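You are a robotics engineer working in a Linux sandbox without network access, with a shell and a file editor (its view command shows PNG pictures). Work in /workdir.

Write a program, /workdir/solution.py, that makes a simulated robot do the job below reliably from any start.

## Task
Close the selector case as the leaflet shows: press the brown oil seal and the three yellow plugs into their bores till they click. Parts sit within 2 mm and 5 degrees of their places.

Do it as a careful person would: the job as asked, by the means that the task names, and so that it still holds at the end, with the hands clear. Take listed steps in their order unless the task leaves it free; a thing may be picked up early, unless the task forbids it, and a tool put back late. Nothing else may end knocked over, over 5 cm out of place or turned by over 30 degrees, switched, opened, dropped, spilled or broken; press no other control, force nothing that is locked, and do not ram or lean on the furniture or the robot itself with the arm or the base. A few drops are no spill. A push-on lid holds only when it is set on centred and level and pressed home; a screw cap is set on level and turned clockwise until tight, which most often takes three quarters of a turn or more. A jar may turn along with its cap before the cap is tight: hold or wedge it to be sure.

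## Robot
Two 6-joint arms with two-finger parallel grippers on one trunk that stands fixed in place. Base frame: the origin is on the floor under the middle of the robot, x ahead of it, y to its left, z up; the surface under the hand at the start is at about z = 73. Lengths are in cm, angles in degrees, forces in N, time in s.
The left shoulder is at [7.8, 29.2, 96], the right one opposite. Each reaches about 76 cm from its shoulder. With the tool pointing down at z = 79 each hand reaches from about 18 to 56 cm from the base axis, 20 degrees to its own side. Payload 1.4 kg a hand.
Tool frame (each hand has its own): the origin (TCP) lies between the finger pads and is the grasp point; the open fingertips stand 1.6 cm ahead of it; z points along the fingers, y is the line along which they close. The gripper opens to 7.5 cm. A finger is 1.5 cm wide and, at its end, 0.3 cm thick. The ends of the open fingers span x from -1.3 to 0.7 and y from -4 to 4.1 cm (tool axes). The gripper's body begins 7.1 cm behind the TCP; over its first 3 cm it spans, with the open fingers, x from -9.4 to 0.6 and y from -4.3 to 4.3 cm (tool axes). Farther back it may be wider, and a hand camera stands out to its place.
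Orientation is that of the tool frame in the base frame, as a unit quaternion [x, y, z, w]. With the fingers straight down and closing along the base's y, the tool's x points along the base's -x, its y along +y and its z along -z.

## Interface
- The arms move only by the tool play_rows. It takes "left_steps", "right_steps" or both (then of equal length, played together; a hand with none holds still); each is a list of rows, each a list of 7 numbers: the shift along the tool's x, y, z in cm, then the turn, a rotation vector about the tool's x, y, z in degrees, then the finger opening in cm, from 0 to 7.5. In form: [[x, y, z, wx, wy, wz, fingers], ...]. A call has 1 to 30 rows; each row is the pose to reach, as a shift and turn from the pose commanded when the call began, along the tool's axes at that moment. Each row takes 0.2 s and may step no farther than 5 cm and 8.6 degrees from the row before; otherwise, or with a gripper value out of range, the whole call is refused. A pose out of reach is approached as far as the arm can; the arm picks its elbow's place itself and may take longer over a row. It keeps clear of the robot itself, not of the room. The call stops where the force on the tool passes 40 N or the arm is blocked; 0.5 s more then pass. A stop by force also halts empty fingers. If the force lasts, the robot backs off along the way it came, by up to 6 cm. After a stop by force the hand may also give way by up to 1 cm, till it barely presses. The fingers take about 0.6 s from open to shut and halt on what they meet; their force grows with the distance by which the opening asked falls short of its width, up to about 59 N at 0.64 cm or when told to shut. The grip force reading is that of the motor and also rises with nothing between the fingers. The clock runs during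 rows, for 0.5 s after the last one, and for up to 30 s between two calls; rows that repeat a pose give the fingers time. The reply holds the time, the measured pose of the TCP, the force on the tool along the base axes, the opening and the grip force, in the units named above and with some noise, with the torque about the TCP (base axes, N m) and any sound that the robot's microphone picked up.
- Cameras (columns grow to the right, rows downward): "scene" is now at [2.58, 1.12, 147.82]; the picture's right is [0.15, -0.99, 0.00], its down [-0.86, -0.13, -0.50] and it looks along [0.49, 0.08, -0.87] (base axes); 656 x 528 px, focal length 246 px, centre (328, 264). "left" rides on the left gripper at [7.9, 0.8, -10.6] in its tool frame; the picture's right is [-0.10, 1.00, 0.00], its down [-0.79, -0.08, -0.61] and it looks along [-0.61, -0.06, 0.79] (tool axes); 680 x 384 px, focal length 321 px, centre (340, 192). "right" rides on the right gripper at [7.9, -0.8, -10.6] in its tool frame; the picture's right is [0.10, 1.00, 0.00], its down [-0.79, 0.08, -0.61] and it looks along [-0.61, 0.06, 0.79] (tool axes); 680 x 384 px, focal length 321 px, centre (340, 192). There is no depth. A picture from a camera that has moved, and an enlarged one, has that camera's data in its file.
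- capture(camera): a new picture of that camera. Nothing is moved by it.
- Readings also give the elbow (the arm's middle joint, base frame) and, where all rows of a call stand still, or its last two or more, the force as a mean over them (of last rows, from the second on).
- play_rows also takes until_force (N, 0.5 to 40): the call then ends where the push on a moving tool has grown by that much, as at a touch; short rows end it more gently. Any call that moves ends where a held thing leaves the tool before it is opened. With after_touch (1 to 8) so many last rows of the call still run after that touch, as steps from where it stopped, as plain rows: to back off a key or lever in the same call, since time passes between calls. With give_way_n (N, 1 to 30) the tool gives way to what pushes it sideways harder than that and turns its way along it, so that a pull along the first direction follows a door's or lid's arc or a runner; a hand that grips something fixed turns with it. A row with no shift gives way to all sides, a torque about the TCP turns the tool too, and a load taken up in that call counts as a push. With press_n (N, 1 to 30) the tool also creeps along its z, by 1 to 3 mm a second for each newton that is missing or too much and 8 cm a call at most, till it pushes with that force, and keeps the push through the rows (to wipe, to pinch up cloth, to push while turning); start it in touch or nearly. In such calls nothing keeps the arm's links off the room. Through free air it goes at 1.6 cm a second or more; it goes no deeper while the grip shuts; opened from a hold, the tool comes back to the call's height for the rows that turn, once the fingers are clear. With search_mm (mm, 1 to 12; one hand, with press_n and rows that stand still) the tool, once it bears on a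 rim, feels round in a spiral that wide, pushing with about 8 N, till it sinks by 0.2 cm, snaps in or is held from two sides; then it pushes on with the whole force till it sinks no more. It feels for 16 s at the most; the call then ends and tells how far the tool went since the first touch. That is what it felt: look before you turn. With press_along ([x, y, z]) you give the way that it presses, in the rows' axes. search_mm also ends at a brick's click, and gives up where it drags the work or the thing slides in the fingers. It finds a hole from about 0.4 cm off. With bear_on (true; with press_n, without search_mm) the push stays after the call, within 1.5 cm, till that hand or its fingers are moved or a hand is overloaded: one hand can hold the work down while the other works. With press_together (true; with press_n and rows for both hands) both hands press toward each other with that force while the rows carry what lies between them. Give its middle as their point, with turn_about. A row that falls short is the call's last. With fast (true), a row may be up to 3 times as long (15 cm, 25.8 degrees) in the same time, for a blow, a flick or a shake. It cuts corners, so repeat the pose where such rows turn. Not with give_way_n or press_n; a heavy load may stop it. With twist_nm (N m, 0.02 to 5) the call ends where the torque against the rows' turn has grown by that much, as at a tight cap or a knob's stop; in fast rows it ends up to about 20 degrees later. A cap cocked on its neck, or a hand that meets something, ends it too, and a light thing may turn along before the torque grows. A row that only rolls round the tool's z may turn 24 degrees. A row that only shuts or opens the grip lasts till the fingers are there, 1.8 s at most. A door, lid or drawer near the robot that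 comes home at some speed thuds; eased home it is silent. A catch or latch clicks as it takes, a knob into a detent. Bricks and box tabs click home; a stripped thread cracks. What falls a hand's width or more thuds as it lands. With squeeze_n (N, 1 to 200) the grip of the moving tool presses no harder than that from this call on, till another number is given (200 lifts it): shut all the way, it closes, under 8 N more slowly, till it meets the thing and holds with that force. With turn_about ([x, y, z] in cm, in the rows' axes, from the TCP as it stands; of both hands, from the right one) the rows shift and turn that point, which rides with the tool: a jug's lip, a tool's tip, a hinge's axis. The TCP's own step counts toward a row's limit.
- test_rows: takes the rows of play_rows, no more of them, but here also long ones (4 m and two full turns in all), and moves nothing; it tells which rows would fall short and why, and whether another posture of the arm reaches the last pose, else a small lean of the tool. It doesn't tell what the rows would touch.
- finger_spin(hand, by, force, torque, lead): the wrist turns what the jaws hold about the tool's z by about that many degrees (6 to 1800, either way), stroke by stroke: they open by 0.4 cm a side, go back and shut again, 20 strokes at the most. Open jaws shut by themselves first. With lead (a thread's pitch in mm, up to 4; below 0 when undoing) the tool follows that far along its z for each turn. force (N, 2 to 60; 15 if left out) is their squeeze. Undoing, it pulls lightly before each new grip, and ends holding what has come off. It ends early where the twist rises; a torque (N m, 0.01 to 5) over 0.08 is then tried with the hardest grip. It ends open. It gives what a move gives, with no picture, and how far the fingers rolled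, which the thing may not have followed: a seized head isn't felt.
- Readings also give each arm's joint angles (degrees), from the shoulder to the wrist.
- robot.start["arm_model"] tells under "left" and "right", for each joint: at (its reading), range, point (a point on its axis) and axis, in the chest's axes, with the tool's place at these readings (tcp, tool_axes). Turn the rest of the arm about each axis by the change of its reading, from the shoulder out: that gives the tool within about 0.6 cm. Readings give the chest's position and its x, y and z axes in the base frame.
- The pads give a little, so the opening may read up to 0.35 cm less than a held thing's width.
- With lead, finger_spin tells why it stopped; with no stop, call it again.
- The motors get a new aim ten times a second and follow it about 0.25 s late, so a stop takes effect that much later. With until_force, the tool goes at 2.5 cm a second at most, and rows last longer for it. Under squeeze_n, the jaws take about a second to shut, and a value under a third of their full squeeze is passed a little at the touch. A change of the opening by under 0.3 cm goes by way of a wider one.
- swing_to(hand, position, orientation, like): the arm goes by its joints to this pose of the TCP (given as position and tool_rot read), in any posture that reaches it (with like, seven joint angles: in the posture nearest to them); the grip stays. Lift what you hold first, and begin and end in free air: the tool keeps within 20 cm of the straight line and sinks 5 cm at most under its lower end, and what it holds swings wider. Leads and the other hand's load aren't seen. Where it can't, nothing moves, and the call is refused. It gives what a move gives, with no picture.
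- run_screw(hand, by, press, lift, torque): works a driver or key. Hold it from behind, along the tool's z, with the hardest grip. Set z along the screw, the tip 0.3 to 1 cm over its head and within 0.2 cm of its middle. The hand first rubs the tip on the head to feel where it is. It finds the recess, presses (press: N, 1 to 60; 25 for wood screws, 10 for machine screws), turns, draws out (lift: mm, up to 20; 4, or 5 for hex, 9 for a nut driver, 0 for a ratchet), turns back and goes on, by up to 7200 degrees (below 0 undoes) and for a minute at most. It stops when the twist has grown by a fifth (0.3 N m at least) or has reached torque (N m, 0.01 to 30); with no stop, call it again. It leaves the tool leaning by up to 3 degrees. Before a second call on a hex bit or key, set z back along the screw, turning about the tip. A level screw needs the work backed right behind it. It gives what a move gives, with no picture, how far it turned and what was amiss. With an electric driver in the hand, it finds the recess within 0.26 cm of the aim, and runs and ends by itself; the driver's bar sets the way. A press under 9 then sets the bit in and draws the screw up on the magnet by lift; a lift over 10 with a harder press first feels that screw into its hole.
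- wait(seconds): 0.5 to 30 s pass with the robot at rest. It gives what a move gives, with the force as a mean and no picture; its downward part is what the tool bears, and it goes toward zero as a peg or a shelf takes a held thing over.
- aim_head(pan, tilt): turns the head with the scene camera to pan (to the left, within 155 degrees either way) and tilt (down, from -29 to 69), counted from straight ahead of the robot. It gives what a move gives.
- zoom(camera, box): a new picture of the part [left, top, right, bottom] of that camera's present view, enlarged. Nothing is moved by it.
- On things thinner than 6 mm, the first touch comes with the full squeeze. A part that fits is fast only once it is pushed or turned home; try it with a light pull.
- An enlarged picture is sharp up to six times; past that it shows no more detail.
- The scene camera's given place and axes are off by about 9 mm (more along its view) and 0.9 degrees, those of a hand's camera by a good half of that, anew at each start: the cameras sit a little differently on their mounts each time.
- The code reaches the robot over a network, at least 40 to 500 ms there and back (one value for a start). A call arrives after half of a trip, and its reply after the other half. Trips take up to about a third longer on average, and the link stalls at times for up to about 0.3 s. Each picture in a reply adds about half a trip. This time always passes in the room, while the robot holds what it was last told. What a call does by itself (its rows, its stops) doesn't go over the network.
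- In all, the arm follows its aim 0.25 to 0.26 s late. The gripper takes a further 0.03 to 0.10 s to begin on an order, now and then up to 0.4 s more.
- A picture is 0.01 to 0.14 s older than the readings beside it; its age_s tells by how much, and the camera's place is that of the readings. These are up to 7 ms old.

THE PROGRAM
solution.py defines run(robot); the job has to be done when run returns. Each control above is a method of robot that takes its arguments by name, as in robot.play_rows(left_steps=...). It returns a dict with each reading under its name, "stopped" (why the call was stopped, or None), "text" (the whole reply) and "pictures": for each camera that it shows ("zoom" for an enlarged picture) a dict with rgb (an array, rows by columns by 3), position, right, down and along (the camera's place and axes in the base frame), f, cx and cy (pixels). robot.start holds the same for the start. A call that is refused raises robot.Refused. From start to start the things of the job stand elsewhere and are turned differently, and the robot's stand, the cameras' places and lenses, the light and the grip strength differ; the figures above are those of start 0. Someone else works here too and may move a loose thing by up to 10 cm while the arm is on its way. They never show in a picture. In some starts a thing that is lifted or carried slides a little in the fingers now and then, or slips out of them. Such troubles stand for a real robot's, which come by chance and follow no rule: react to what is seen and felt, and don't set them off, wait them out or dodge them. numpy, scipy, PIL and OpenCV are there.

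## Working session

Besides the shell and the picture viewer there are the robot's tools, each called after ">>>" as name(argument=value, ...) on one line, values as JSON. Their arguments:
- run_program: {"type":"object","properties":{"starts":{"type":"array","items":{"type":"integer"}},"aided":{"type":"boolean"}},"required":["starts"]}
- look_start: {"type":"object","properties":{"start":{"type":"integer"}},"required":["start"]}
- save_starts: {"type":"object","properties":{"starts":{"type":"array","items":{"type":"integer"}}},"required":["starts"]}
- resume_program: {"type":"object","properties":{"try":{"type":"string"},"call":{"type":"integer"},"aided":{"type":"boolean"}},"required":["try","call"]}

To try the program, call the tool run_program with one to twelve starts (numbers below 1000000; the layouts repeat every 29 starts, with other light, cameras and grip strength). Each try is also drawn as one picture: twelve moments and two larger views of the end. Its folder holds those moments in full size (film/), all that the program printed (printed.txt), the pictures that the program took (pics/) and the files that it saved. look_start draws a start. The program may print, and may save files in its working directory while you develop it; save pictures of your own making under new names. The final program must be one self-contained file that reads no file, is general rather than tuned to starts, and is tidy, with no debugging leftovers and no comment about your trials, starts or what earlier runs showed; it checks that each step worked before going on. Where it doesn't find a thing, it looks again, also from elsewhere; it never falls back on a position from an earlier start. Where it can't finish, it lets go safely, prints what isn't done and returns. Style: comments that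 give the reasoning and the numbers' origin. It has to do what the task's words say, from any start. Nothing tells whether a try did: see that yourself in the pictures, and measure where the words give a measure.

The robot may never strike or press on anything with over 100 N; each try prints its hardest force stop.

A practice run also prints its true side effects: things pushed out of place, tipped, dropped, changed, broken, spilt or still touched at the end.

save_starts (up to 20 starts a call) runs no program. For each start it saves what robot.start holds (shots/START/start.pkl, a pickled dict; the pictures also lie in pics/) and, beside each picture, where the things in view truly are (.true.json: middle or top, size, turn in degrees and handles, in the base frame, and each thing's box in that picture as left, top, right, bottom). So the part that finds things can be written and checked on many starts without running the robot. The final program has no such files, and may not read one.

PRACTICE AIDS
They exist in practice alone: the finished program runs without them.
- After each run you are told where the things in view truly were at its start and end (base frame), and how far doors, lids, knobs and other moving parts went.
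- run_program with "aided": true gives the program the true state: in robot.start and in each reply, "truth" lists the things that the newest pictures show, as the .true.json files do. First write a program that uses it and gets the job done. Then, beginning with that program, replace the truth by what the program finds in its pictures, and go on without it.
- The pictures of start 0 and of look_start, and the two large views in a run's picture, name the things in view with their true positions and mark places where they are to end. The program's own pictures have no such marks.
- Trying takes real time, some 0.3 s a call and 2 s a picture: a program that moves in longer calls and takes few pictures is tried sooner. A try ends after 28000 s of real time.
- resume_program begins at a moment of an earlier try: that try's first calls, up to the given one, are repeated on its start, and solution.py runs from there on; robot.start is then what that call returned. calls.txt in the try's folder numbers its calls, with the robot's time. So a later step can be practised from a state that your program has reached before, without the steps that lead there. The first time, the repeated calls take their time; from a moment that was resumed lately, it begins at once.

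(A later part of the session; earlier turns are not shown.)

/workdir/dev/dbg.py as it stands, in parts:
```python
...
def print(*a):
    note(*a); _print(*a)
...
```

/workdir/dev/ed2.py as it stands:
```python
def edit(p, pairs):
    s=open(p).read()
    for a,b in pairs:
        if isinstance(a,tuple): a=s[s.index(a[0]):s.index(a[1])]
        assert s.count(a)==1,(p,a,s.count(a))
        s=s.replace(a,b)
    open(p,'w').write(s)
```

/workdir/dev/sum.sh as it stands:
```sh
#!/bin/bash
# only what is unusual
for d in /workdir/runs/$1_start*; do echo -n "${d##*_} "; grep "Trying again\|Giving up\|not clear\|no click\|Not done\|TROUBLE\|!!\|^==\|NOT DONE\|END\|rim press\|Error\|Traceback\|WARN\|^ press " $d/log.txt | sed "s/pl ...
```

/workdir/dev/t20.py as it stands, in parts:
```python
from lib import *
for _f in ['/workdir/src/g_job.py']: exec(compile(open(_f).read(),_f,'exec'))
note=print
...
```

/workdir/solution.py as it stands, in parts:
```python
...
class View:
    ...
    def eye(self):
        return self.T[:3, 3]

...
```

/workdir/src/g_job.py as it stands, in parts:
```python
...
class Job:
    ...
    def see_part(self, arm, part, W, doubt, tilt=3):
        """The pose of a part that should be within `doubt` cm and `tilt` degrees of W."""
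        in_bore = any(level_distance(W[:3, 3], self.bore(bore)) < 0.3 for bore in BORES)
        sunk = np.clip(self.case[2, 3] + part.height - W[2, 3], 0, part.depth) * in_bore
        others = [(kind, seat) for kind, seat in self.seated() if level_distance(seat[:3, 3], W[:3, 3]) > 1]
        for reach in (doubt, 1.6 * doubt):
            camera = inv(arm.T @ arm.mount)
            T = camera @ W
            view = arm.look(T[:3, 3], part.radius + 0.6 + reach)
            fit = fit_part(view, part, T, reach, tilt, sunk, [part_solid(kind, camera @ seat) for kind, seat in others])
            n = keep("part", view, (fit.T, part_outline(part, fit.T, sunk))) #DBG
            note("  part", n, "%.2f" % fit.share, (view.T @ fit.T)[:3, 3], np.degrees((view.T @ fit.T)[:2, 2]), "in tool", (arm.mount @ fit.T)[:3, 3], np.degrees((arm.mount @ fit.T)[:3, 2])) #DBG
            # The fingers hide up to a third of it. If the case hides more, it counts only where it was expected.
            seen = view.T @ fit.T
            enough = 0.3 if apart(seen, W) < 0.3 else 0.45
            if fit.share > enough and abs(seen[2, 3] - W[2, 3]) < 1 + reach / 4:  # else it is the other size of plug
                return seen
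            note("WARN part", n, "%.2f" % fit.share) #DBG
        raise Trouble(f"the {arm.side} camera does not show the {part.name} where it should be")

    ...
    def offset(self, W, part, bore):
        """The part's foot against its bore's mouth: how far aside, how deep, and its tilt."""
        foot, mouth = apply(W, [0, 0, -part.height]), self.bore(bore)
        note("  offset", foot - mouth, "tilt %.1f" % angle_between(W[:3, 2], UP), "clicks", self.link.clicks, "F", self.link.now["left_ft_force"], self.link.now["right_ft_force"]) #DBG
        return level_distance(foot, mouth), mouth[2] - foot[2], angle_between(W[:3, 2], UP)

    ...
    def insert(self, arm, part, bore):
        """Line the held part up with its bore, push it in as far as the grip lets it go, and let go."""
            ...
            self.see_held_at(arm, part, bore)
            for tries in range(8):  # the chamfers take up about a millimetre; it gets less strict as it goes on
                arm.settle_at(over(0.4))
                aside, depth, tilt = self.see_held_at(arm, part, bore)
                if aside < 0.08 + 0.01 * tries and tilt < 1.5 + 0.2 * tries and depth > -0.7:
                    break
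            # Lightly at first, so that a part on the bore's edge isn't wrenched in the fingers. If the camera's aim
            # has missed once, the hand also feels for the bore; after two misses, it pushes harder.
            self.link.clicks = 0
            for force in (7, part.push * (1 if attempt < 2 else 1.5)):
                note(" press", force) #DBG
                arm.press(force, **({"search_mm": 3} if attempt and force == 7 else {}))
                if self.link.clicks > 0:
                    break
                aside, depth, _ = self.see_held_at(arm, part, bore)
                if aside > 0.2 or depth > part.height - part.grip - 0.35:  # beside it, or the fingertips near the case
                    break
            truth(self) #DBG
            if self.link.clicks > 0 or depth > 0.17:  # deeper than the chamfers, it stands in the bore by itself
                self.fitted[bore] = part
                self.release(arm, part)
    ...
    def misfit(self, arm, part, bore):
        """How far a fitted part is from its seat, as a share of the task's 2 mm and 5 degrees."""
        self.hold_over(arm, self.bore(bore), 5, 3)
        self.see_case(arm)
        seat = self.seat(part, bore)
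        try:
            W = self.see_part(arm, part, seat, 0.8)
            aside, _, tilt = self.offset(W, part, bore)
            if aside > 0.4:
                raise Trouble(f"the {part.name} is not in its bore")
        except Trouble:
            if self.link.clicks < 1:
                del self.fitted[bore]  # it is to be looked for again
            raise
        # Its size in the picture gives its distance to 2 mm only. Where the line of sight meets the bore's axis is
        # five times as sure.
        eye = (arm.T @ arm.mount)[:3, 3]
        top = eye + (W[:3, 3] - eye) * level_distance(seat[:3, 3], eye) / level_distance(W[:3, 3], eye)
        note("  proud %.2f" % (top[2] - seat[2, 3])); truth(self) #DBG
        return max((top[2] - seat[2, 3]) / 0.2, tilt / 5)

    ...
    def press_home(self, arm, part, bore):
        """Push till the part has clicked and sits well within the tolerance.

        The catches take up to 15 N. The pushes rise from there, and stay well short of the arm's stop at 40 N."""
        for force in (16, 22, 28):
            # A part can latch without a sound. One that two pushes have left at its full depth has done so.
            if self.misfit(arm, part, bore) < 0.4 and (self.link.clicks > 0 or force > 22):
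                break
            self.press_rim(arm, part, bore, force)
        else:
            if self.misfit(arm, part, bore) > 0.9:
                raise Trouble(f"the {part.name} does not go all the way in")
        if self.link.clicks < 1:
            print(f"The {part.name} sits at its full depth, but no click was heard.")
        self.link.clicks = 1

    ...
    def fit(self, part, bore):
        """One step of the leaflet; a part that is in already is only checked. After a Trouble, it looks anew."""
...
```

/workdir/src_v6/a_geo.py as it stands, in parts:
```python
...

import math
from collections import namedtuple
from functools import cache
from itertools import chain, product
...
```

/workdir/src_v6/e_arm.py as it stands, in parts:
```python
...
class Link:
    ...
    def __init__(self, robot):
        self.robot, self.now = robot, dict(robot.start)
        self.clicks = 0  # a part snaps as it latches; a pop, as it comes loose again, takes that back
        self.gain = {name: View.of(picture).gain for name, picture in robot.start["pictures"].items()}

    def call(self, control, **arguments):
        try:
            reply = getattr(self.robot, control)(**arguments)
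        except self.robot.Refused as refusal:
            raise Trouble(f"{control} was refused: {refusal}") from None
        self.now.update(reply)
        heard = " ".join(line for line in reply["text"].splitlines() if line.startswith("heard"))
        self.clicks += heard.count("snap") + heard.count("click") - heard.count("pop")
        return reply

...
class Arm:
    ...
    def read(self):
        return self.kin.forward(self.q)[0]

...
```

>>> run_program(starts=[20,26,49,55,78,84,13,5,14,17,3,25], aided=true)

```text
start 20: the program ran to its end; ended at 402 s after 227 calls; force stops 0; side effects: none; picture: runs/041_start20/film.png
truly, at the start (base frame, cm): oil seal middle [27.2, 54.1, 73.6], turned 16.0 degrees; wide bore plug middle [20.0, 40.0, 73.8], turned 0.0 degrees; narrow bore plug middle [48.6, 44.5, 73.8], turned 32.0 degrees; narrow bore plug middle [45.9, 18.6, 73.8], turned 134.0 degrees; leaflet middle [51.2, 62.7, 86.3], turned -45.0 degrees; star knob middle [8.6, 59.0, 74.0], turned -45.0 degrees
truly, at the end (base frame, cm): oil seal middle [37.1, 38.8, 80.5], turned 4.0 degrees; wide bore plug middle [40.0, 33.2, 80.7], turned -24.0 degrees; narrow bore plug middle [42.9, 29.9, 80.6], turned 49.0 degrees; narrow bore plug middle [44.6, 34.2, 80.6], turned 172.0 degrees; leaflet middle [51.2, 62.7, 86.3], turned -45.0 degrees
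truly, parts that move: yellow tilting fixture turns from 0 (shut) to 40 (open) degrees: -0 at the start, -0 to -0 on the way, -0 at the end

start 26: the program ran to its end; ended at 326 s after 231 calls; force stops 0; side effects: none; picture: runs/041_start26/film.png
truly, at the start (base frame, cm): oil seal middle [44.5, 48.6, 73.6], turned -109.0 degrees; wide bore plug middle [21.3, 38.2, 73.8], turned 145.0 degrees; narrow bore plug middle [47.6, 21.5, 73.8], turned 137.0 degrees; narrow bore plug middle [24.5, 23.0, 73.8], turned 78.0 degrees; star knob middle [13.9, 64.3, 74.0], turned -45.0 degrees
truly, at the end (base frame, cm): oil seal middle [37.1, 38.8, 80.5], turned -109.0 degrees; wide bore plug middle [40.0, 33.2, 80.7], turned 97.0 degrees; narrow bore plug middle [42.9, 29.9, 80.6], turned 159.0 degrees; narrow bore plug middle [44.6, 34.2, 80.6], turned 155.0 degrees

start 49: the program ran to its end; ended at 326 s after 222 calls; force stops 0; side effects: none; picture: runs/041_start49/film.png
truly, at the start (base frame, cm): oil seal middle [27.2, 54.1, 73.6], turned 16.0 degrees; wide bore plug middle [20.0, 40.0, 73.8], turned 0.0 degrees; narrow bore plug middle [48.6, 44.5, 73.8], turned 32.0 degrees; narrow bore plug middle [45.9, 18.6, 73.8], turned 134.0 degrees; leaflet middle [51.2, 62.7, 86.3], turned -45.0 degrees
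truly, at the end (base frame, cm): oil seal middle [37.1, 38.8, 80.5], turned -5.0 degrees; wide bore plug middle [40.0, 33.2, 80.7], turned -19.0 degrees; narrow bore plug middle [42.9, 29.9, 80.6], turned 44.0 degrees; narrow bore plug middle [44.6, 34.2, 80.6], turned 147.0 degrees
truly, parts that move: yellow tilting fixture turns from 0 (shut) to 40 (open) degrees: -0 at the start, -0 to -0 on the way, -0 at the end

start 55: the program ran to its end; ended at 361 s after 231 calls; force stops 0; side effects: none; picture: runs/041_start55/film.png
truly, at the start (base frame, cm): oil seal middle [44.5, 48.6, 73.6], turned -109.0 degrees; wide bore plug middle [21.3, 38.2, 73.8], turned 145.0 degrees; narrow bore plug middle [47.6, 21.5, 73.8], turned 137.0 degrees; narrow bore plug middle [24.5, 23.0, 73.8], turned 78.0 degrees; star knob middle [8.6, 59.0, 74.0], turned -45.0 degrees; leaflet middle [59.5, 55.8, 86.3], turned -49.0 degrees
truly, at the end (base frame, cm): oil seal middle [37.1, 38.8, 80.5], turned -109.0 degrees; wide bore plug middle [40.0, 33.2, 80.7], turned 100.0 degrees; narrow bore plug middle [42.9, 29.9, 80.6], turned 153.0 degrees; narrow bore plug middle [44.6, 34.2, 80.6], turned 152.0 degrees

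start 78: the program ran to its end; ended at 333 s after 229 calls; force stops 0; side effects: none; picture: runs/041_start78/film.png
truly, at the start (base frame, cm): oil seal middle [27.2, 54.1, 73.6], turned 16.0 degrees; wide bore plug middle [20.0, 40.0, 73.8], turned 0.0 degrees; narrow bore plug middle [48.6, 44.5, 73.8], turned 32.0 degrees; narrow bore plug middle [45.9, 18.6, 73.8], turned 134.0 degrees; star knob middle [13.9, 64.3, 74.0], turned -45.0 degrees
truly, at the end (base frame, cm): oil seal middle [37.1, 38.8, 80.5], turned -5.0 degrees; wide bore plug middle [40.0, 33.2, 80.7], turned -20.0 degrees; narrow bore plug middle [42.9, 29.9, 80.6], turned 49.0 degrees; narrow bore plug middle [44.6, 34.2, 80.6], turned 147.0 degrees
truly, parts that move: yellow tilting fixture turns from 0 (shut) to 40 (open) degrees: -0 at the start, -0 to -0 on the way, -0 at the end

start 84: the program ran to its end; ended at 368 s after 228 calls; force stops 0; side effects: none; picture: runs/041_start84/film.png
truly, at the start (base frame, cm): oil seal middle [44.5, 48.6, 73.6], turned -109.0 degrees; wide bore plug middle [21.3, 38.2, 73.8], turned 145.0 degrees; narrow bore plug middle [47.6, 21.5, 73.8], turned 137.0 degrees; narrow bore plug middle [24.5, 23.0, 73.8], turned 78.0 degrees; star knob middle [8.6, 59.0, 74.0], turned -45.0 degrees; leaflet middle [59.5, 55.8, 86.3], turned -49.0 degrees
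truly, at the end (base frame, cm): oil seal middle [37.1, 38.8, 80.5], turned -108.0 degrees; wide bore plug middle [40.0, 33.2, 80.7], turned 102.0 degrees; narrow bore plug middle [42.9, 29.9, 80.6], turned 158.0 degrees; narrow bore plug middle [44.6, 34.2, 80.6], turned 154.0 degrees

start 13: the program ran to its end; ended at 328 s after 227 calls; force stops 0; side effects: none; picture: runs/041_start13/film.png
truly, at the start (base frame, cm): oil seal middle [45.0, 25.5, 73.6], turned 90.0 degrees; wide bore plug middle [39.2, 50.2, 73.8], turned -154.0 degrees; narrow bore plug middle [21.6, 26.6, 73.8], turned 109.0 degrees; narrow bore plug middle [56.5, 26.8, 73.8], turned -155.0 degrees; leaflet middle [57.0, 55.1, 86.3], turned -42.0 degrees; star knob middle [5.0, 62.6, 74.0], turned -45.0 degrees
truly, at the end (base frame, cm): oil seal middle [33.6, 42.4, 80.5], turned 133.0 degrees; wide bore plug middle [36.4, 36.7, 80.7], turned -164.0 degrees; narrow bore plug middle [39.4, 33.4, 80.6], turned 141.0 degrees; narrow bore plug middle [41.1, 37.7, 80.6], turned -154.0 degrees; leaflet middle [57.0, 55.1, 86.3], turned -42.0 degrees

start 5: the program ran to its end; ended at 309 s after 226 calls; force stops 0; side effects: none; picture: runs/041_start5/film.png
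truly, at the start (base frame, cm): oil seal middle [35.5, -15.7, 73.6], turned -157.0 degrees; wide bore plug middle [23.5, -26.9, 73.8], turned -27.0 degrees; narrow bore plug middle [44.4, -46.6, 73.8], turned -78.0 degrees; narrow bore plug middle [55.9, -38.4, 73.8], turned -32.0 degrees; star knob middle [62.6, -5.0, 74.0], turned -135.0 degrees
truly, at the end (base frame, cm): oil seal middle [42.4, -33.6, 80.5], turned 173.0 degrees; wide bore plug middle [36.7, -36.4, 80.7], turned -129.0 degrees; narrow bore plug middle [33.4, -39.4, 80.6], turned -73.0 degrees; narrow bore plug middle [37.7, -41.1, 80.6], turned -71.0 degrees
truly, parts that move: yellow tilting fixture turns from 0 (shut) to 40 (open) degrees: -0 at the start, -0 to -0 on the way, -0 at the end
Trying again: the right camera does not show the oil seal where it should be.
The oil seal sits at its full depth, but no click was heard.

start 14: the program ran to its end; ended at 353 s after 205 calls; force stops 0; side effects: none; picture: runs/041_start14/film.png
truly, at the start (base frame, cm): oil seal middle [47.4, -20.1, 73.6], turned 156.0 degrees; wide bore plug middle [36.1, -15.3, 73.8], turned -136.0 degrees; narrow bore plug middle [28.7, -51.8, 73.8], turned 75.0 degrees; narrow bore plug middle [37.7, -53.5, 73.8], turned 25.0 degrees; star knob middle [62.6, -5.0, 74.0], turned -135.0 degrees; leaflet middle [60.2, -52.7, 86.3], turned -135.0 degrees
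truly, at the end (base frame, cm): oil seal middle [42.4, -33.6, 80.5], turned 138.0 degrees; wide bore plug middle [36.7, -36.4, 80.7], turned -168.0 degrees; narrow bore plug middle [33.5, -39.4, 80.6], turned 118.0 degrees; narrow bore plug middle [37.7, -41.1, 80.6], turned 41.0 degrees
truly, parts that move: yellow tilting fixture turns from 0 (shut) to 40 (open) degrees: -0 at the start, -0 to -0 on the way, -0 at the end
Trying again: the right camera does not show the wide plug where it should be.

start 17: the program ran to its end; ended at 362 s after 213 calls; force stops 0; side effects: none; picture: runs/041_start17/film.png
truly, at the start (base frame, cm): oil seal middle [33.8, -18.3, 73.6], turned 53.0 degrees; wide bore plug middle [51.4, -22.1, 73.8], turned -94.0 degrees; narrow bore plug middle [41.1, -57.7, 73.8], turned -71.0 degrees; narrow bore plug middle [31.9, -29.8, 73.8], turned 86.0 degrees
truly, at the end (base frame, cm): oil seal middle [45.9, -37.1, 80.5], turned 20.0 degrees; wide bore plug middle [40.2, -39.9, 80.7], turned -119.0 degrees; narrow bore plug middle [41.2, -44.6, 80.6], turned -56.0 degrees; narrow bore plug middle [37.0, -42.9, 80.7], turned 27.0 degrees
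truly, parts that move: yellow tilting fixture turns from 0 (shut) to 40 (open) degrees: -0 at the start, -0 to -0 on the way, -0 at the end

start 3: the program ran to its end; ended at 331 s after 243 calls; force stops 0; side effects: none; picture: runs/041_start3/film.png
truly, at the start (base frame, cm): oil seal middle [45.1, 21.3, 73.6], turned 138.0 degrees; wide bore plug middle [52.5, 22.1, 73.8], turned -119.0 degrees; narrow bore plug middle [65.4, 0.1, 73.8], turned -4.0 degrees; narrow bore plug middle [32.5, 0.8, 73.8], turned 5.0 degrees; star knob middle [47.8, 40.7, 74.0], turned -90.0 degrees; star knob middle [55.3, 40.7, 74.0], turned -90.0 degrees; yellow tilting fixture middle [53.1, 61.8, 79.5], turned to -0.0 degrees (shut 0.0, open 40.0)
truly, at the end (base frame, cm): oil seal middle [53.7, 6.2, 80.5], turned 124.0 degrees; wide bore plug middle [51.7, 0.2, 80.7], turned -143.0 degrees; narrow bore plug middle [51.5, -4.2, 80.6], turned -4.0 degrees; narrow bore plug middle [55.7, -2.4, 80.6], turned -16.0 degrees; star knob middle [47.8, 40.7, 74.0], turned -90.0 degrees; star knob middle [55.3, 40.7, 74.0], turned -90.0 degrees
truly, parts that move: yellow tilting fixture turns from 0 (shut) to 40 (open) degrees: -0 at the start, -0 to -0 on the way, -0 at the end

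start 25: the program ran to its end; ended at 331 s after 215 calls; force stops 0; side effects: none; picture: runs/041_start25/film.png
truly, at the start (base frame, cm): oil seal middle [38.4, 8.8, 73.6], turned -76.0 degrees; wide bore plug middle [43.6, -6.8, 73.8], turned -124.0 degrees; narrow bore plug middle [51.4, 16.0, 73.8], turned 89.0 degrees; narrow bore plug middle [50.2, -17.1, 73.8], turned 58.0 degrees; star knob middle [47.8, 40.7, 74.0], turned -90.0 degrees; star knob middle [55.3, 40.7, 74.0], turned -90.0 degrees
truly, at the end (base frame, cm): oil seal middle [53.7, 6.2, 80.5], turned -69.0 degrees; wide bore plug middle [51.7, 0.2, 80.7], turned -92.0 degrees; narrow bore plug middle [51.5, -4.2, 80.6], turned 141.0 degrees; narrow bore plug middle [55.7, -2.4, 80.6], turned 70.0 degrees; star knob middle [47.8, 40.7, 74.0], turned -90.0 degrees
truly, parts that move: yellow tilting fixture turns from 0 (shut) to 40 (open) degrees: -0 at the start, -0 to -0 on the way, -0 at the end
```

```bash
cd /workdir; dev/sum.sh 041; sed -n '1,/== oil seal/p' runs/041_start5/log.txt | cut -c1-220
```

```text
start13 =seal p7 p11 r16 S =wide p7 S =far p7 p16 S =near   !! 175 play_rows None ['left hand out of reach, approached as far as the arm can: row 3 (row 3: joint 4 at its end (1 is at the shoulder); short by 1.4 cm and 0.0 degrees)'] p7 p16 S =seal =wide =far END t=328 
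start14 =seal p7 r16 S =wide WARN part 35 0.17 WARN part 36 0.39 Trying again: the right camera does not show the wide plug where it should be. p7 S =far p7 p16 S =near p7 p16 S =seal =wide =far END t=353 
start17 =seal p7 r16 S =wide p7 S =far p7 p16 S =near p7 p16 S =seal =wide =far END t=362 
start20 =seal p7 r16 S =wide   !! 92 play_rows None ['left hand out of reach, approached as far as the arm can: row 3 (row 3: joint 4 at its end (1 is at the shoulder); short by 1.4 cm and 0.0 degrees)'] p7 S =far p7 p16 S =near p7 p16 S =seal =wide =far END t=402 
start25 =seal p7 r16 S =wide p7 S =far p7 p16 S =near p7 p16 S =seal =wide =far END t=331 
start26 =seal p7 r16 S =wide   !! 95 play_rows None ['left hand out of reach, approached as far as the arm can: row 3 (row 3: joint 4 at its end (1 is at the shoulder); short by 1.1 cm and 0.0 degrees)'] p7 S =far p7 p16 S =near p7 p16 S =seal =wide =far END t=326 
start3 =seal p7 r16 S =wide p7 S =far p7 p16 S =near p7 p16 S =seal =wide =far END t=331 
start49 =seal p7 r16 S =wide p7 S =far p7 p16 S =near p7 p16 S =seal =wide =far END t=326 
start5 =seal WARN part 11 0.07 WARN part 12 0.22 Trying again: the right camera does not show the oil seal where it should be. p7   !! 60 play_rows None ['heard: pop'] r16 S r22 The oil seal sits at its full depth, but no click was heard. =wide p7 S =far p7 p16 S =near p7 p16 S =seal =wide =far END t=309 
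start55 =seal p7 r16 S =wide   !! 94 play_rows None ['left hand out of reach, approached as far as the arm can: row 3 (row 3: joint 4 at its end (1 is at the shoulder); short by 0.7 cm and 0.0 degrees)'] p7 S =far p7 p16 S =near p7 p16 S =seal =wide =far END t=361 
start78 =seal p7 r16 S =wide p7 S =far p7 p16 S =near p7 p16 S =seal =wide =far END t=333 
start84 =seal p7 r16 S =wide   !! 92 play_rows None ['left hand out of reach, approached as far as the arm can: row 3 (row 3: joint 4 at its end (1 is at the shoulder); short by 1.4 cm and 0.0 degrees)'] p7 S =far p7 p16 S =near p7 p16 S =seal =wide =far END t=368 
leaflet 0.88 [10.96 18.53 -6.63] case [ 39.12 -36.11  80.5 ] [   0.     0.  -134.2]
== oil seal seal t=6
```

```bash
cd /workdir; sed -n '2,/== wide plug/p' runs/041_start5/log.txt | cut -c1-220; grep -h "heard" runs/0[2-4]*/log.txt | sed 's/.*\[//' | sort | uniq -c; grep -l "pop" runs/*/log.txt
```

```text
== oil seal seal t=6
scene 2 narrow plug 0.90 [ 56.86 -37.42  74.05] in case [-11.3   13.09  -5.8 ]
scene 4 narrow plug 0.90 [ 45.32 -45.91  74.05] in case [ 2.71 10.76 -5.8 ]
scene 5 oil seal 0.97 [ 35.65 -14.58  74.24] in case [-13.03 -17.48  -6.3 ]
scene 6 wide plug 0.95 [ 23.63 -26.    74.78] in case [  3.55 -18.11  -5.8 ]
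plan right h 27 lean 26 aside 0.0 direct cost 0.3 gap 5.5 elbow 137
  fingers 0.87
  case 8 1.00 shift [ 0.15  1.27 -0.17] twist [ 0.21  2.88 -2.42] elbow 128
  case 9 1.00 shift [ 0.16  1.26 -0.16] twist [ 0.21  2.93 -2.32] elbow 128
  part 10 0.92 [ 35.6  -13.54  74.35] [-0.17 -1.03] in tool [ 0.59  1.85 14.7 ] [-24.49  -1.23 -51.78]
  part 11 0.07 [ 34.6  -15.23  77.1 ] [-3.26  0.75] in tool [ 0.81 -1.15 -0.85] [-22.89   3.12 -52.43]
WARN part 11 0.07
  part 12 0.22 [ 39.58 -13.18  75.67] [-8.25 -8.19] in tool [-3.38 -1.65  2.79] [-14.78  -2.55 -55.3 ]
WARN part 12 0.22
Trying again: the right camera does not show the oil seal where it should be.
    truth oil seal [44.1, -13.3, 73.6] 0 [73.0, 74.2]
    truth wide bore plug [23.5, -26.9, 73.8] 0 [73.0, 74.7]
    truth narrow bore plug [44.4, -46.6, 73.8] 0 [73.0, 74.7]
    truth narrow bore plug [55.9, -38.4, 73.8] 0 [73.0, 74.7]
scene 14 narrow plug 0.91 [ 56.88 -37.43  74.04] in case [-11.3   13.09  -5.8 ]
scene 16 narrow plug 0.90 [ 45.33 -45.92  74.04] in case [ 2.71 10.75 -5.8 ]
scene 17 oil seal 0.98 [ 44.23 -12.09  74.22] in case [-20.79 -13.07  -6.3 ]
scene 18 wide plug 0.95 [ 23.64 -26.    74.77] in case [  3.55 -18.11  -5.8 ]
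plan right h 25 lean 26 aside 0.0 direct cost 0.4 gap 6.2 elbow 118
  part 20 0.83 [ 44.33 -11.4   74.31] [-0.37 -0.78] in tool [-0.19  0.56 14.55] [-23.6    0.36 -52.21]
  part 21 0.96 [ 44.09 -11.29  74.35] [-0.12 -0.81] in tool [1.01 0.11 2.42] [-25.22   0.13 -51.45]
  grasp err [ 0.13 -0.13  1.45] F [ 0.3 -0.4  4.9] elbow 118
  part 22 0.90 [ 44.09 -11.25  74.33] [-0.   -0.94] in tool [ 0.25 -0.11  1.2 ] [-24.94  -0.21 -51.58]
  grasp err [0.   0.12 0.02] F [ 1.  -0.4  4.3] elbow 118
  width 3.89 50.9
  part 23 0.85 [ 44.05 -11.19  74.35] [-0.05 -0.7 ] in tool [ 0.26 -0.    1.16] [-25.03  -0.06 -51.54]
  part 24 0.84 [ 44.23 -11.28  87.38] [ 0.27 -0.57] in tool [ 0.24 -0.    1.19] [-24.85   0.04 -51.63]
  part 25 0.80 [ 42.46 -32.67  87.53] [ 2.32 -0.46] in tool [ 0.25 -0.    1.19] [-25.13   0.02 -51.49]
  case 26 0.93 shift [ 0.19  1.15 -0.21] twist [ 0.17  2.87 -2.14] elbow 125
  part 27 0.83 [ 42.71 -32.65  82.98] [ 0.12 -0.33] in tool [ 0.24 -0.    1.2 ] [-25.07   0.04 -51.52]
  offset [-0.04 -0.12  1.28] tilt 0.4 clicks 0 F [-0.2, -0.7, 0.4] [0.2, -1.1, 3.2]
  case 28 0.88 shift [ 0.22  1.17 -0.21] twist [ 0.07  2.96 -2.2 ] elbow 126
  part 29 0.85 [ 42.68 -32.53  81.95] [ 0.23 -0.1 ] in tool [ 0.24 -0.    1.2 ] [-25.06   0.03 -51.52]
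  offset [-0.07 -0.    0.25] tilt 0.3 clicks 0 F [0.3, -1.2, 0.9] [-0.5, -1.2, 3.7]
 press 7
  case 30 0.95 shift [ 0.18  1.19 -0.16] twist [ 0.08  3.   -2.18] elbow 127
  part 31 0.78 [ 42.8  -32.53  81.18] [ 0.13 -0.02] in tool [ 0.26 -0.    1.19] [-25.08  -0.09 -51.51]
  offset [ 0.05 -0.   -0.52] tilt 0.1 clicks 0 F [-0.3, -0.6, 0.7] [-2.2, -0.8, 11.7]
    truth oil seal [42.4, -33.6, 80.6] 0 [80.0, 81.2]
  !! 60 play_rows None ['heard: pop']
  case 32 0.96 shift [ 0.18  1.19 -0.25] twist [ 0.38  2.99 -2.25] elbow 125
  part 33 0.78 [ 42.8  -32.53  81.22] [-0.01 -0.06] in tool [-0.64  0.29  4.42] [-22.05  -0.78 -52.88]
  offset [ 0.05  0.   -0.48] tilt 0.1 clicks -1 F [-0.8, -1.0, 1.1] [7.1, -0.8, -2.7]
  proud 0.16
    truth oil seal [42.4, -33.6, 80.6] 0 [80.0, 81.2]
  case 34 0.88 shift [ 0.21  1.15 -0.11] twist [ 0.25  2.92 -2.16] elbow 118
  rim err [ 0.14 -0.01  1.22]
 rim press 16
  !! 70 play_rows None ['heard: snap']
F [-4.7 -0.7 19.8]
  case 36 1.00 shift [ 0.15  1.18 -0.25] twist [ 0.39  3.06 -2.3 ] elbow 125
  part 37 0.78 [ 42.78 -32.52  81.1 ] [-0.01 -0.02] in tool [-2.04 -0.06  4.62] [-19.36  -0.16 -53.93]
  offset [ 0.03  0.   -0.6 ] tilt 0.0 clicks 0 F [-0.7, -0.5, -0.1] [6.9, -0.4, -0.8]
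  proud 0.03
    truth oil seal [42.4, -33.6, 80.5] 0 [79.9, 81.1]
  case 38 0.91 shift [ 0.2   1.14 -0.1 ] twist [ 0.3   2.9  -2.16] elbow 118
  rim err [ 0.1  -0.06  1.1 ]
 rim press 22
F [-8.2 -1.  25.8]
  case 40 1.00 shift [ 0.16  1.17 -0.24] twist [ 0.43  3.03 -2.21] elbow 125
  part 41 0.79 [ 42.74 -32.52  81.13] [0.02 0.03] in tool [-2.    0.    4.57] [-19.33  -0.14 -53.94]
  offset [-0.01  0.   -0.57] tilt 0.0 clicks 0 F [-0.6, -1.2, 0.2] [6.4, -1.2, -0.2]
  proud 0.02
    truth oil seal [42.4, -33.6, 80.5] 0 [79.9, 81.1]
The oil seal sits at its full depth, but no click was heard.
== wide plug wide t=113
     22 'heard: pop']
    369 'heard: snap']
      3 The narrow plug sits at its full depth, but no click was heard.
      1 The oil seal sits at its full depth, but no click was heard.
runs/018_start2/log.txt
runs/026_start32/log.txt
runs/034_start116/log.txt
runs/034_start146/log.txt
runs/034_start64/log.txt
runs/034_start66/log.txt
runs/041_start5/log.txt
```

```bash
cd /workdir; grep -n "clicks" src/*.py dev/dbg.py | cut -c1-200; python - <<'EOF'
import sys; sys.path.insert(0,'dev')
from ed2 import edit
edit('/workdir/src/e_arm.py',[
("""        self.clicks = 0  # a part snaps as it latches; a pop, as it comes loose again, takes that back
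""","""        self.clicked = False  # a part snaps as it latches; a pop, as it comes loose again, takes that back
"""),
("""        self.clicks += heard.count("snap") + heard.count("click") - heard.count("pop")
""","""        for sound in re.findall("snap|click|pop", heard):
            self.clicked = sound != "pop"
"""),
])
edit('/workdir/src/a_geo.py',[("import math\n","import math\nimport re\n")])
p='/workdir/src/g_job.py'; s=open(p).read()
for a,b in (("self.link.clicks = 0","self.link.clicked = False"),("self.link.clicks = 1","self.link.clicked = True"),("self.link.clicks > 0","self.link.clicked"),("self.link.clicks < 1","not self.link.clicked"),("self.link.clicks,","self.link.clicked,")):
    assert a in s,a; s=s.replace(a,b)
open(p,'w').write(s)
EOF
grep -n "click" src/*.py | cut -c1-170; sed -n '/== wide plug/,/put down/p' runs/041_start20/log.txt | cut -c1-200
```

```text
src/e_arm.py:18:        self.clicks = 0  # a part snaps as it latches; a pop, as it comes loose again, takes that back
src/e_arm.py:28:        self.clicks += heard.count("snap") + heard.count("click") - heard.count("pop")
src/g_job.py:180:        note("  offset", foot - mouth, "tilt %.1f" % angle_between(W[:3, 2], UP), "clicks", self.link.clicks, "F", self.link.now["left_ft_force"], self.link.now["right_ft_force"]) #DB
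src/g_job.py:380:            self.link.clicks = 0
src/g_job.py:384:                if self.link.clicks > 0:
src/g_job.py:390:            if self.link.clicks > 0 or depth > 0.17:  # deeper than the chamfers, it stands in the bore by itself
src/g_job.py:409:            if self.link.clicks < 1:
src/g_job.py:452:            if self.misfit(arm, part, bore) < 0.4 and (self.link.clicks > 0 or force > 22):
src/g_job.py:458:        if self.link.clicks < 1:
src/g_job.py:460:        self.link.clicks = 1
src/a_geo.py:9:3. It presses, listens for the click, lets go and measures how deep the part sits. A part that has not clicked or
src/e_arm.py:18:        self.clicked = False  # a part snaps as it latches; a pop, as it comes loose again, takes that back
src/e_arm.py:28:        for sound in re.findall("snap|click|pop", heard):
src/e_arm.py:29:            self.clicked = sound != "pop"
src/g_job.py:180:        note("  offset", foot - mouth, "tilt %.1f" % angle_between(W[:3, 2], UP), "clicks", self.link.clicked, "F", self.link.now["left_ft_force"], self.
src/g_job.py:380:            self.link.clicked = False
src/g_job.py:384:                if self.link.clicked:
src/g_job.py:390:            if self.link.clicked or depth > 0.17:  # deeper than the chamfers, it stands in the bore by itself
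src/g_job.py:409:            if not self.link.clicked:
src/g_job.py:447:        """Push till the part has clicked and sits well within the tolerance.
src/g_job.py:452:            if self.misfit(arm, part, bore) < 0.4 and (self.link.clicked or force > 22):
src/g_job.py:458:        if not self.link.clicked:
src/g_job.py:459:            print(f"The {part.name} sits at its full depth, but no click was heard.")
src/g_job.py:460:        self.link.clicked = True
== wide plug wide t=103
scene 30 narrow plug 0.91 [48.78 44.05 74.09] in case [-1.04 12.23 -5.8 ]
scene 32 narrow plug 0.94 [45.77 17.73 74.46] in case [15.5  -8.07 -5.8 ]
scene 33 wide plug 0.70 [19.63 39.34 74.77] in case [-18.18 -11.26  -5.8 ]
plan left h 29 lean -26 aside 0.0  cost 15.1 gap 0.9 elbow 120
  part 35 1.00 [19.6  38.61 76.08] [-0.85  0.24] in tool [-5.18 -0.46 13.48] [ 23.67   0.44 -52.18]
  part 36 0.98 [19.65 38.81 76.07] [-1.9 -0.9] in tool [-0.87  0.14  2.3 ] [ 26.39  -0.25 -50.86]
  grasp err [-0.2  -0.12  1.46] F [-0.3  0.3  3.8] elbow 122
  part 37 0.95 [19.63 38.85 75.99] [-2.33 -1.59] in tool [-0.19  0.02  1.1 ] [ 25.78  -0.32 -51.17]
  grasp err [-0.11 -0.01  0.08] F [-0.3  1.3  3.2] elbow 123
  width 3.25 55.7
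  part 38 0.73 [19.61 38.74 75.97] [-3.05 -1.48] in tool [-0.2  -0.01  1.1 ] [ 26.4    0.15 -50.85]
  part 39 0.67 [19.64 38.69 88.36] [-0.48 -0.23] in tool [-0.19 -0.01  1.07] [ 23.71  -0.01 -52.16]
put down [33.29 16.03 74.7 ] -27.113420506189577 2.691158198494116
== wide plug wide t=387
  case 98 0.98 shift [-0.27 -0.72  0.67] twist [ 0.33 -3.1  -2.21] elbow 128
  part 99 0.94 [39.74 32.39 81.5 ] [-0.34 -0.06] in tool [-1.67  0.34  5.06] [-21.42   0.15 -53.14]
  offset [ 0.01  0.   -0.7 ] tilt 0.3 clicks 1 F [-6.2, 0.6, -0.2] [0.5, 0.1, 0.1]
  proud 0.00
    truth oil seal [37.1, 38.8, 80.5] 0 [79.9, 81.1]
    truth wide bore plug [40.0, 33.2, 80.7] 0 [79.8, 81.5]
    truth narrow bore plug [42.9, 29.9, 80.6] 0 [79.8, 81.5]
    truth narrow bore plug [44.6, 34.2, 80.6] 0 [79.8, 81.5]
== narrow plug far t=391
  case 100 0.97 shift [-0.25 -0.82  0.7 ] twist [ 0.22 -3.15 -2.01] elbow 116
  part 101 0.92 [44.46 33.34 81.47] [-0.35 -0.21] in tool [-1.1   0.31  5.23] [-22.15   0.11 -52.84]
  offset [ 0.04 -0.   -0.73] tilt 0.4 clicks 1 F [-7.0, -1.6, -0.6] [0.1, 0.5, -0.2]
  proud -0.01
    truth oil seal [37.1, 38.8, 80.5] 0 [79.9, 81.1]
    truth wide bore plug [40.0, 33.2, 80.7] 0 [79.8, 81.5]
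    truth narrow bore plug [42.9, 29.9, 80.6] 0 [79.8, 81.5]
    truth narrow bore plug [44.6, 34.2, 80.6] 0 [79.8, 81.5]
END ['seal', 'wide', 'far', 'near'] t=402
```

View /workdir/runs/041_start20/film.png

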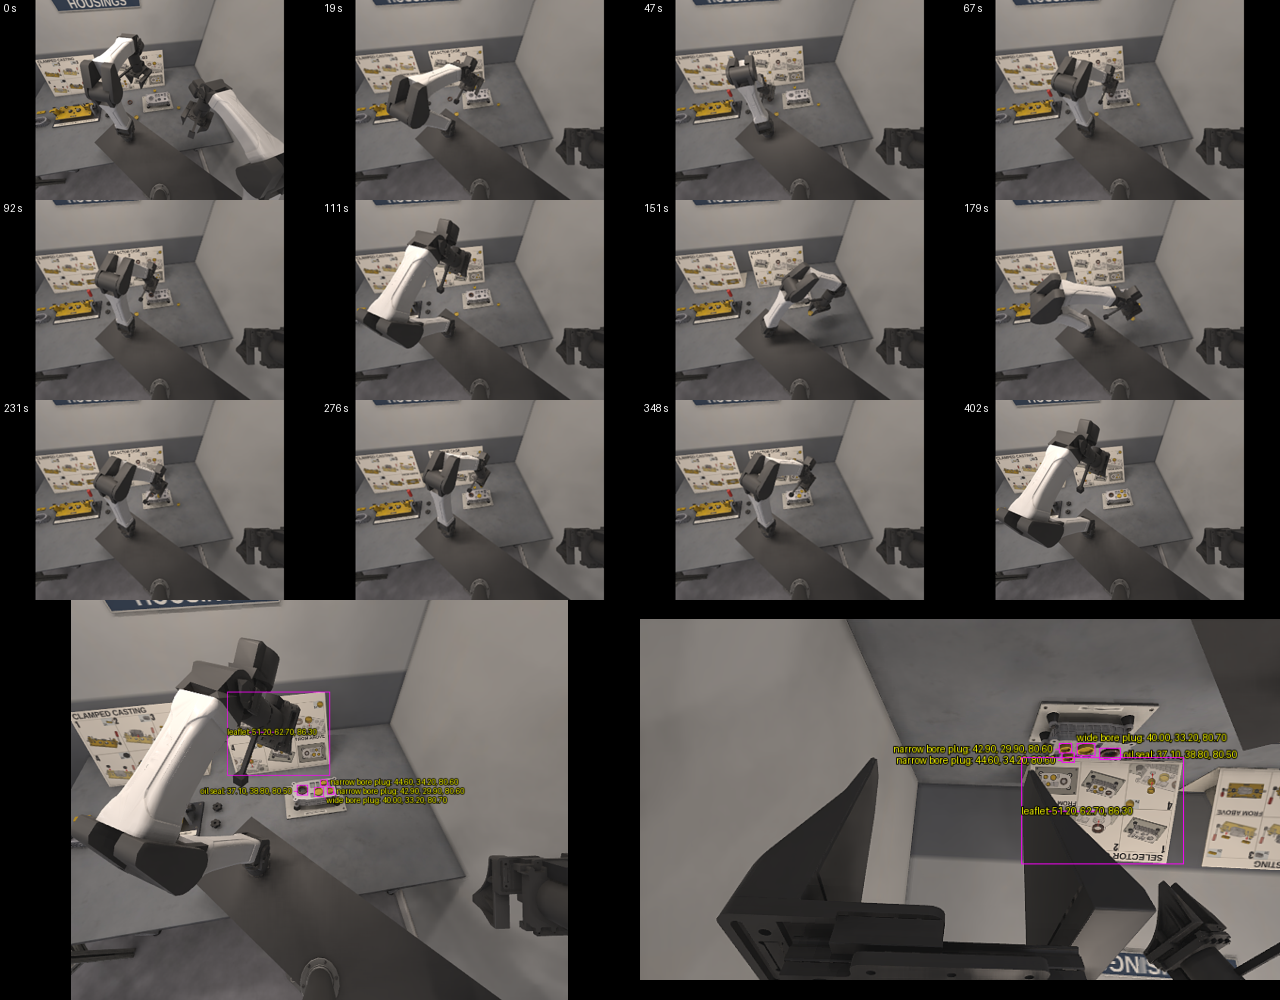

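```bash
cd /workdir; python - <<'EOF'
import glob,re,numpy as np
rows=[]
for f in sorted(glob.glob('runs/0[34][016]_start*/log.txt')):
    L=open(f).read().splitlines(); name=None; plan=None
    for l in L:
        if l.startswith('=='): name=l
        if l.startswith('plan'): plan=l
        m=re.match(r'  part \d+ ([\d.]+) \[(.*?)\].*in tool \[(.*?)\]',l)
        if m and plan:
            p=np.array(m.group(2).split(),float); t=np.array(m.group(3).split(),float)
            if float(m.group(1))>0.45: rows.append((p[2]-(74.2 if 'seal' in name else 74.7),f[5:18],plan))
            plan=None
rows.sort()
for r in rows[:6]+rows[-10:]: print('%.2f'%r[0],*r[1:])
print(len(rows))
EOF
```

```text
-1.17 041_start25/l plan left h -87 lean 30 aside 0.0 direct cost 5.5 gap 1.6 elbow 81
-0.67 041_start3/lo plan left h -10 lean 30 aside 0.0 direct cost 1.0 gap 5.4 elbow 93
-0.65 036_start177/ plan left h -9 lean 30 aside 0.0 direct cost 0.9 gap 5.4 elbow 94
-0.64 031_start148/ plan left h -9 lean 30 aside 0.0 direct cost 1.0 gap 5.4 elbow 95
-0.61 031_start92/l plan right h 31 lean -30 aside 0.0  cost 10.5 gap 1.8 elbow 120
-0.61 036_start148/ plan left h -9 lean 30 aside 0.0 direct cost 1.0 gap 5.4 elbow 95
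0.35 036_start235/ plan right h 48 lean 34 aside 0.0 direct cost 1.2 gap 4.3 elbow 126
0.36 031_start66/l plan left h -49 lean 26 aside 0.0 direct cost 0.5 gap 3.0 elbow 96
0.40 036_start206/ plan right h 49 lean 30 aside 0.0 direct cost 0.8 gap 3.6 elbow 124
0.40 041_start3/lo plan right h 50 lean 30 aside 0.0 direct cost 0.8 gap 6.2 elbow 123
0.43 036_start163/ plan left h -35 lean 46 aside 0.0  cost 15.7 gap 1.2 elbow 40
0.45 031_start102/ plan right h 47 lean 26 aside 0.0 direct cost 0.5 gap 3.5 elbow 81
0.47 031_start62/l plan right h 52 lean 26 aside 0.0 direct cost 0.5 gap 5.6 elbow 97
1.32 041_start49/l plan left h 29 lean -26 aside 0.0  cost 15.6 gap 0.8 elbow 121
1.34 041_start78/l plan left h 30 lean -26 aside 0.0  cost 15.4 gap 0.9 elbow 121
1.38 041_start20/l plan left h 29 lean -26 aside 0.0  cost 15.1 gap 0.9 elbow 120
180
```

```bash
cd /workdir; python - <<'EOF'
import sys; sys.path.insert(0,'dev')
from ed2 import edit
edit('/workdir/src/g_job.py',[
("""            if fit.share > enough and abs(seen[2, 3] - W[2, 3]) < 1 + reach / 4:  # else it is the other size of plug
""","""            # The other size of plug would fit only a quarter nearer or a third farther, and so at another height.
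            if fit.share > enough and abs(seen[2, 3] - W[2, 3]) < 1 + 0.1 * abs(view.eye[2] - W[2, 3]):
"""),
])
EOF
dev/mk.sh final; awk 'length>120' solution.py; grep -n "DBG\|truth" solution.py; diff dev/final_v6.py solution.py; ls -d runs/*_start* | sed 's/.*start//' | sort -n | uniq | tail -30 | tr '\n' ' '
```

```text
15a16
> import re
492c493
<         self.clicks = 0  # a part snaps as it latches; a pop, as it comes loose again, takes that back
---
>         self.clicked = False  # a part snaps as it latches; a pop, as it comes loose again, takes that back
502c503,504
<         self.clicks += heard.count("snap") + heard.count("click") - heard.count("pop")
---
>         for sound in re.findall("snap|click|pop", heard):
>             self.clicked = sound != "pop"
779a782
>         self.robot = np.eye(4)  # where the robot stands; the head's idea of the case may put it 2 cm off
786,788c789,792
<             # The robot's own shelf and shoulders, with the 2 cm that its controller keeps from them.
<             (np.eye(4), (-8, -47, 81), (18.5, 47, 88)),
<             (np.eye(4), (-8, -38, 86), (14, 38, 100))]
---
>             # The shelf that carries the arms, and their shoulders. The controller keeps clear of them only by its
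>             # readings, so both are 1 cm bigger all round than the hands' pictures show them.
>             (self.robot, (-11, -44, 79), (17, 44, 87)),
>             (self.robot, (-2, -38, 86), (14, 38, 100))]
1004c1008,1009
<             if fit.share > enough and abs(seen[2, 3] - W[2, 3]) < 1 + reach / 4:  # else it is the other size of plug
---
>             # The other size of plug would fit only a quarter nearer or a third farther, and so at another height.
>             if fit.share > enough and abs(seen[2, 3] - W[2, 3]) < 1 + 0.1 * abs(view.eye[2] - W[2, 3]):
1035a1041
>             self.room.robot[:2, 3] = arm.shift[:2]
1060c1066,1067
<         for arm, lean, turn, aside in product(self.arms, range(-30, 51, 4), range(-120, 121, 5), (0, -most, most)):
---
>         # Leaning back, the hand gets in front of its own shelf. Past these leans its body or camera meets the bench.
>         for arm, lean, turn, aside in product(self.arms, range(-38, 51, 4), range(-120, 121, 5), (0, -most, most)):
1091,1092c1098,1100
<             cost = grasp.cost + 6 * max(0, 2 - gap)  # room comes before comfort
<             if gap > 0.1 and cost < least:
---
>             # Room comes before comfort. As a last resort it counts on the 0.4 cm by which the head may misplace a part.
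>             cost = grasp.cost + 6 * max(0, 2 - gap) + 10 * (gap < 0.1)
>             if gap > -0.4 and cost < least:
1208c1216
<             self.link.clicks = 0
---
>             self.link.clicked = False
1211c1219
<                 if self.link.clicks > 0:
---
>                 if self.link.clicked:
1216c1224
<             if self.link.clicks > 0 or depth > 0.17:  # deeper than the chamfers, it stands in the bore by itself
---
>             if self.link.clicked or depth > 0.17:  # deeper than the chamfers, it stands in the bore by itself
1235c1243
<             if self.link.clicks < 1:
---
>             if not self.link.clicked:
1274c1282
<             if self.misfit(arm, part, bore) < 0.4 and (self.link.clicks > 0 or force > 22):
---
>             if self.misfit(arm, part, bore) < 0.4 and (self.link.clicked or force > 22):
1280c1288
<         if self.link.clicks < 1:
---
>         if not self.link.clicked:
1282c1290
<         self.link.clicks = 1
---
>         self.link.clicked = True
67 68 69 70 71 76 78 84 87 88 90 92 100 102 105 116 117 119 121 129 134 146 148 150 158 163 175 177 206 235 
```

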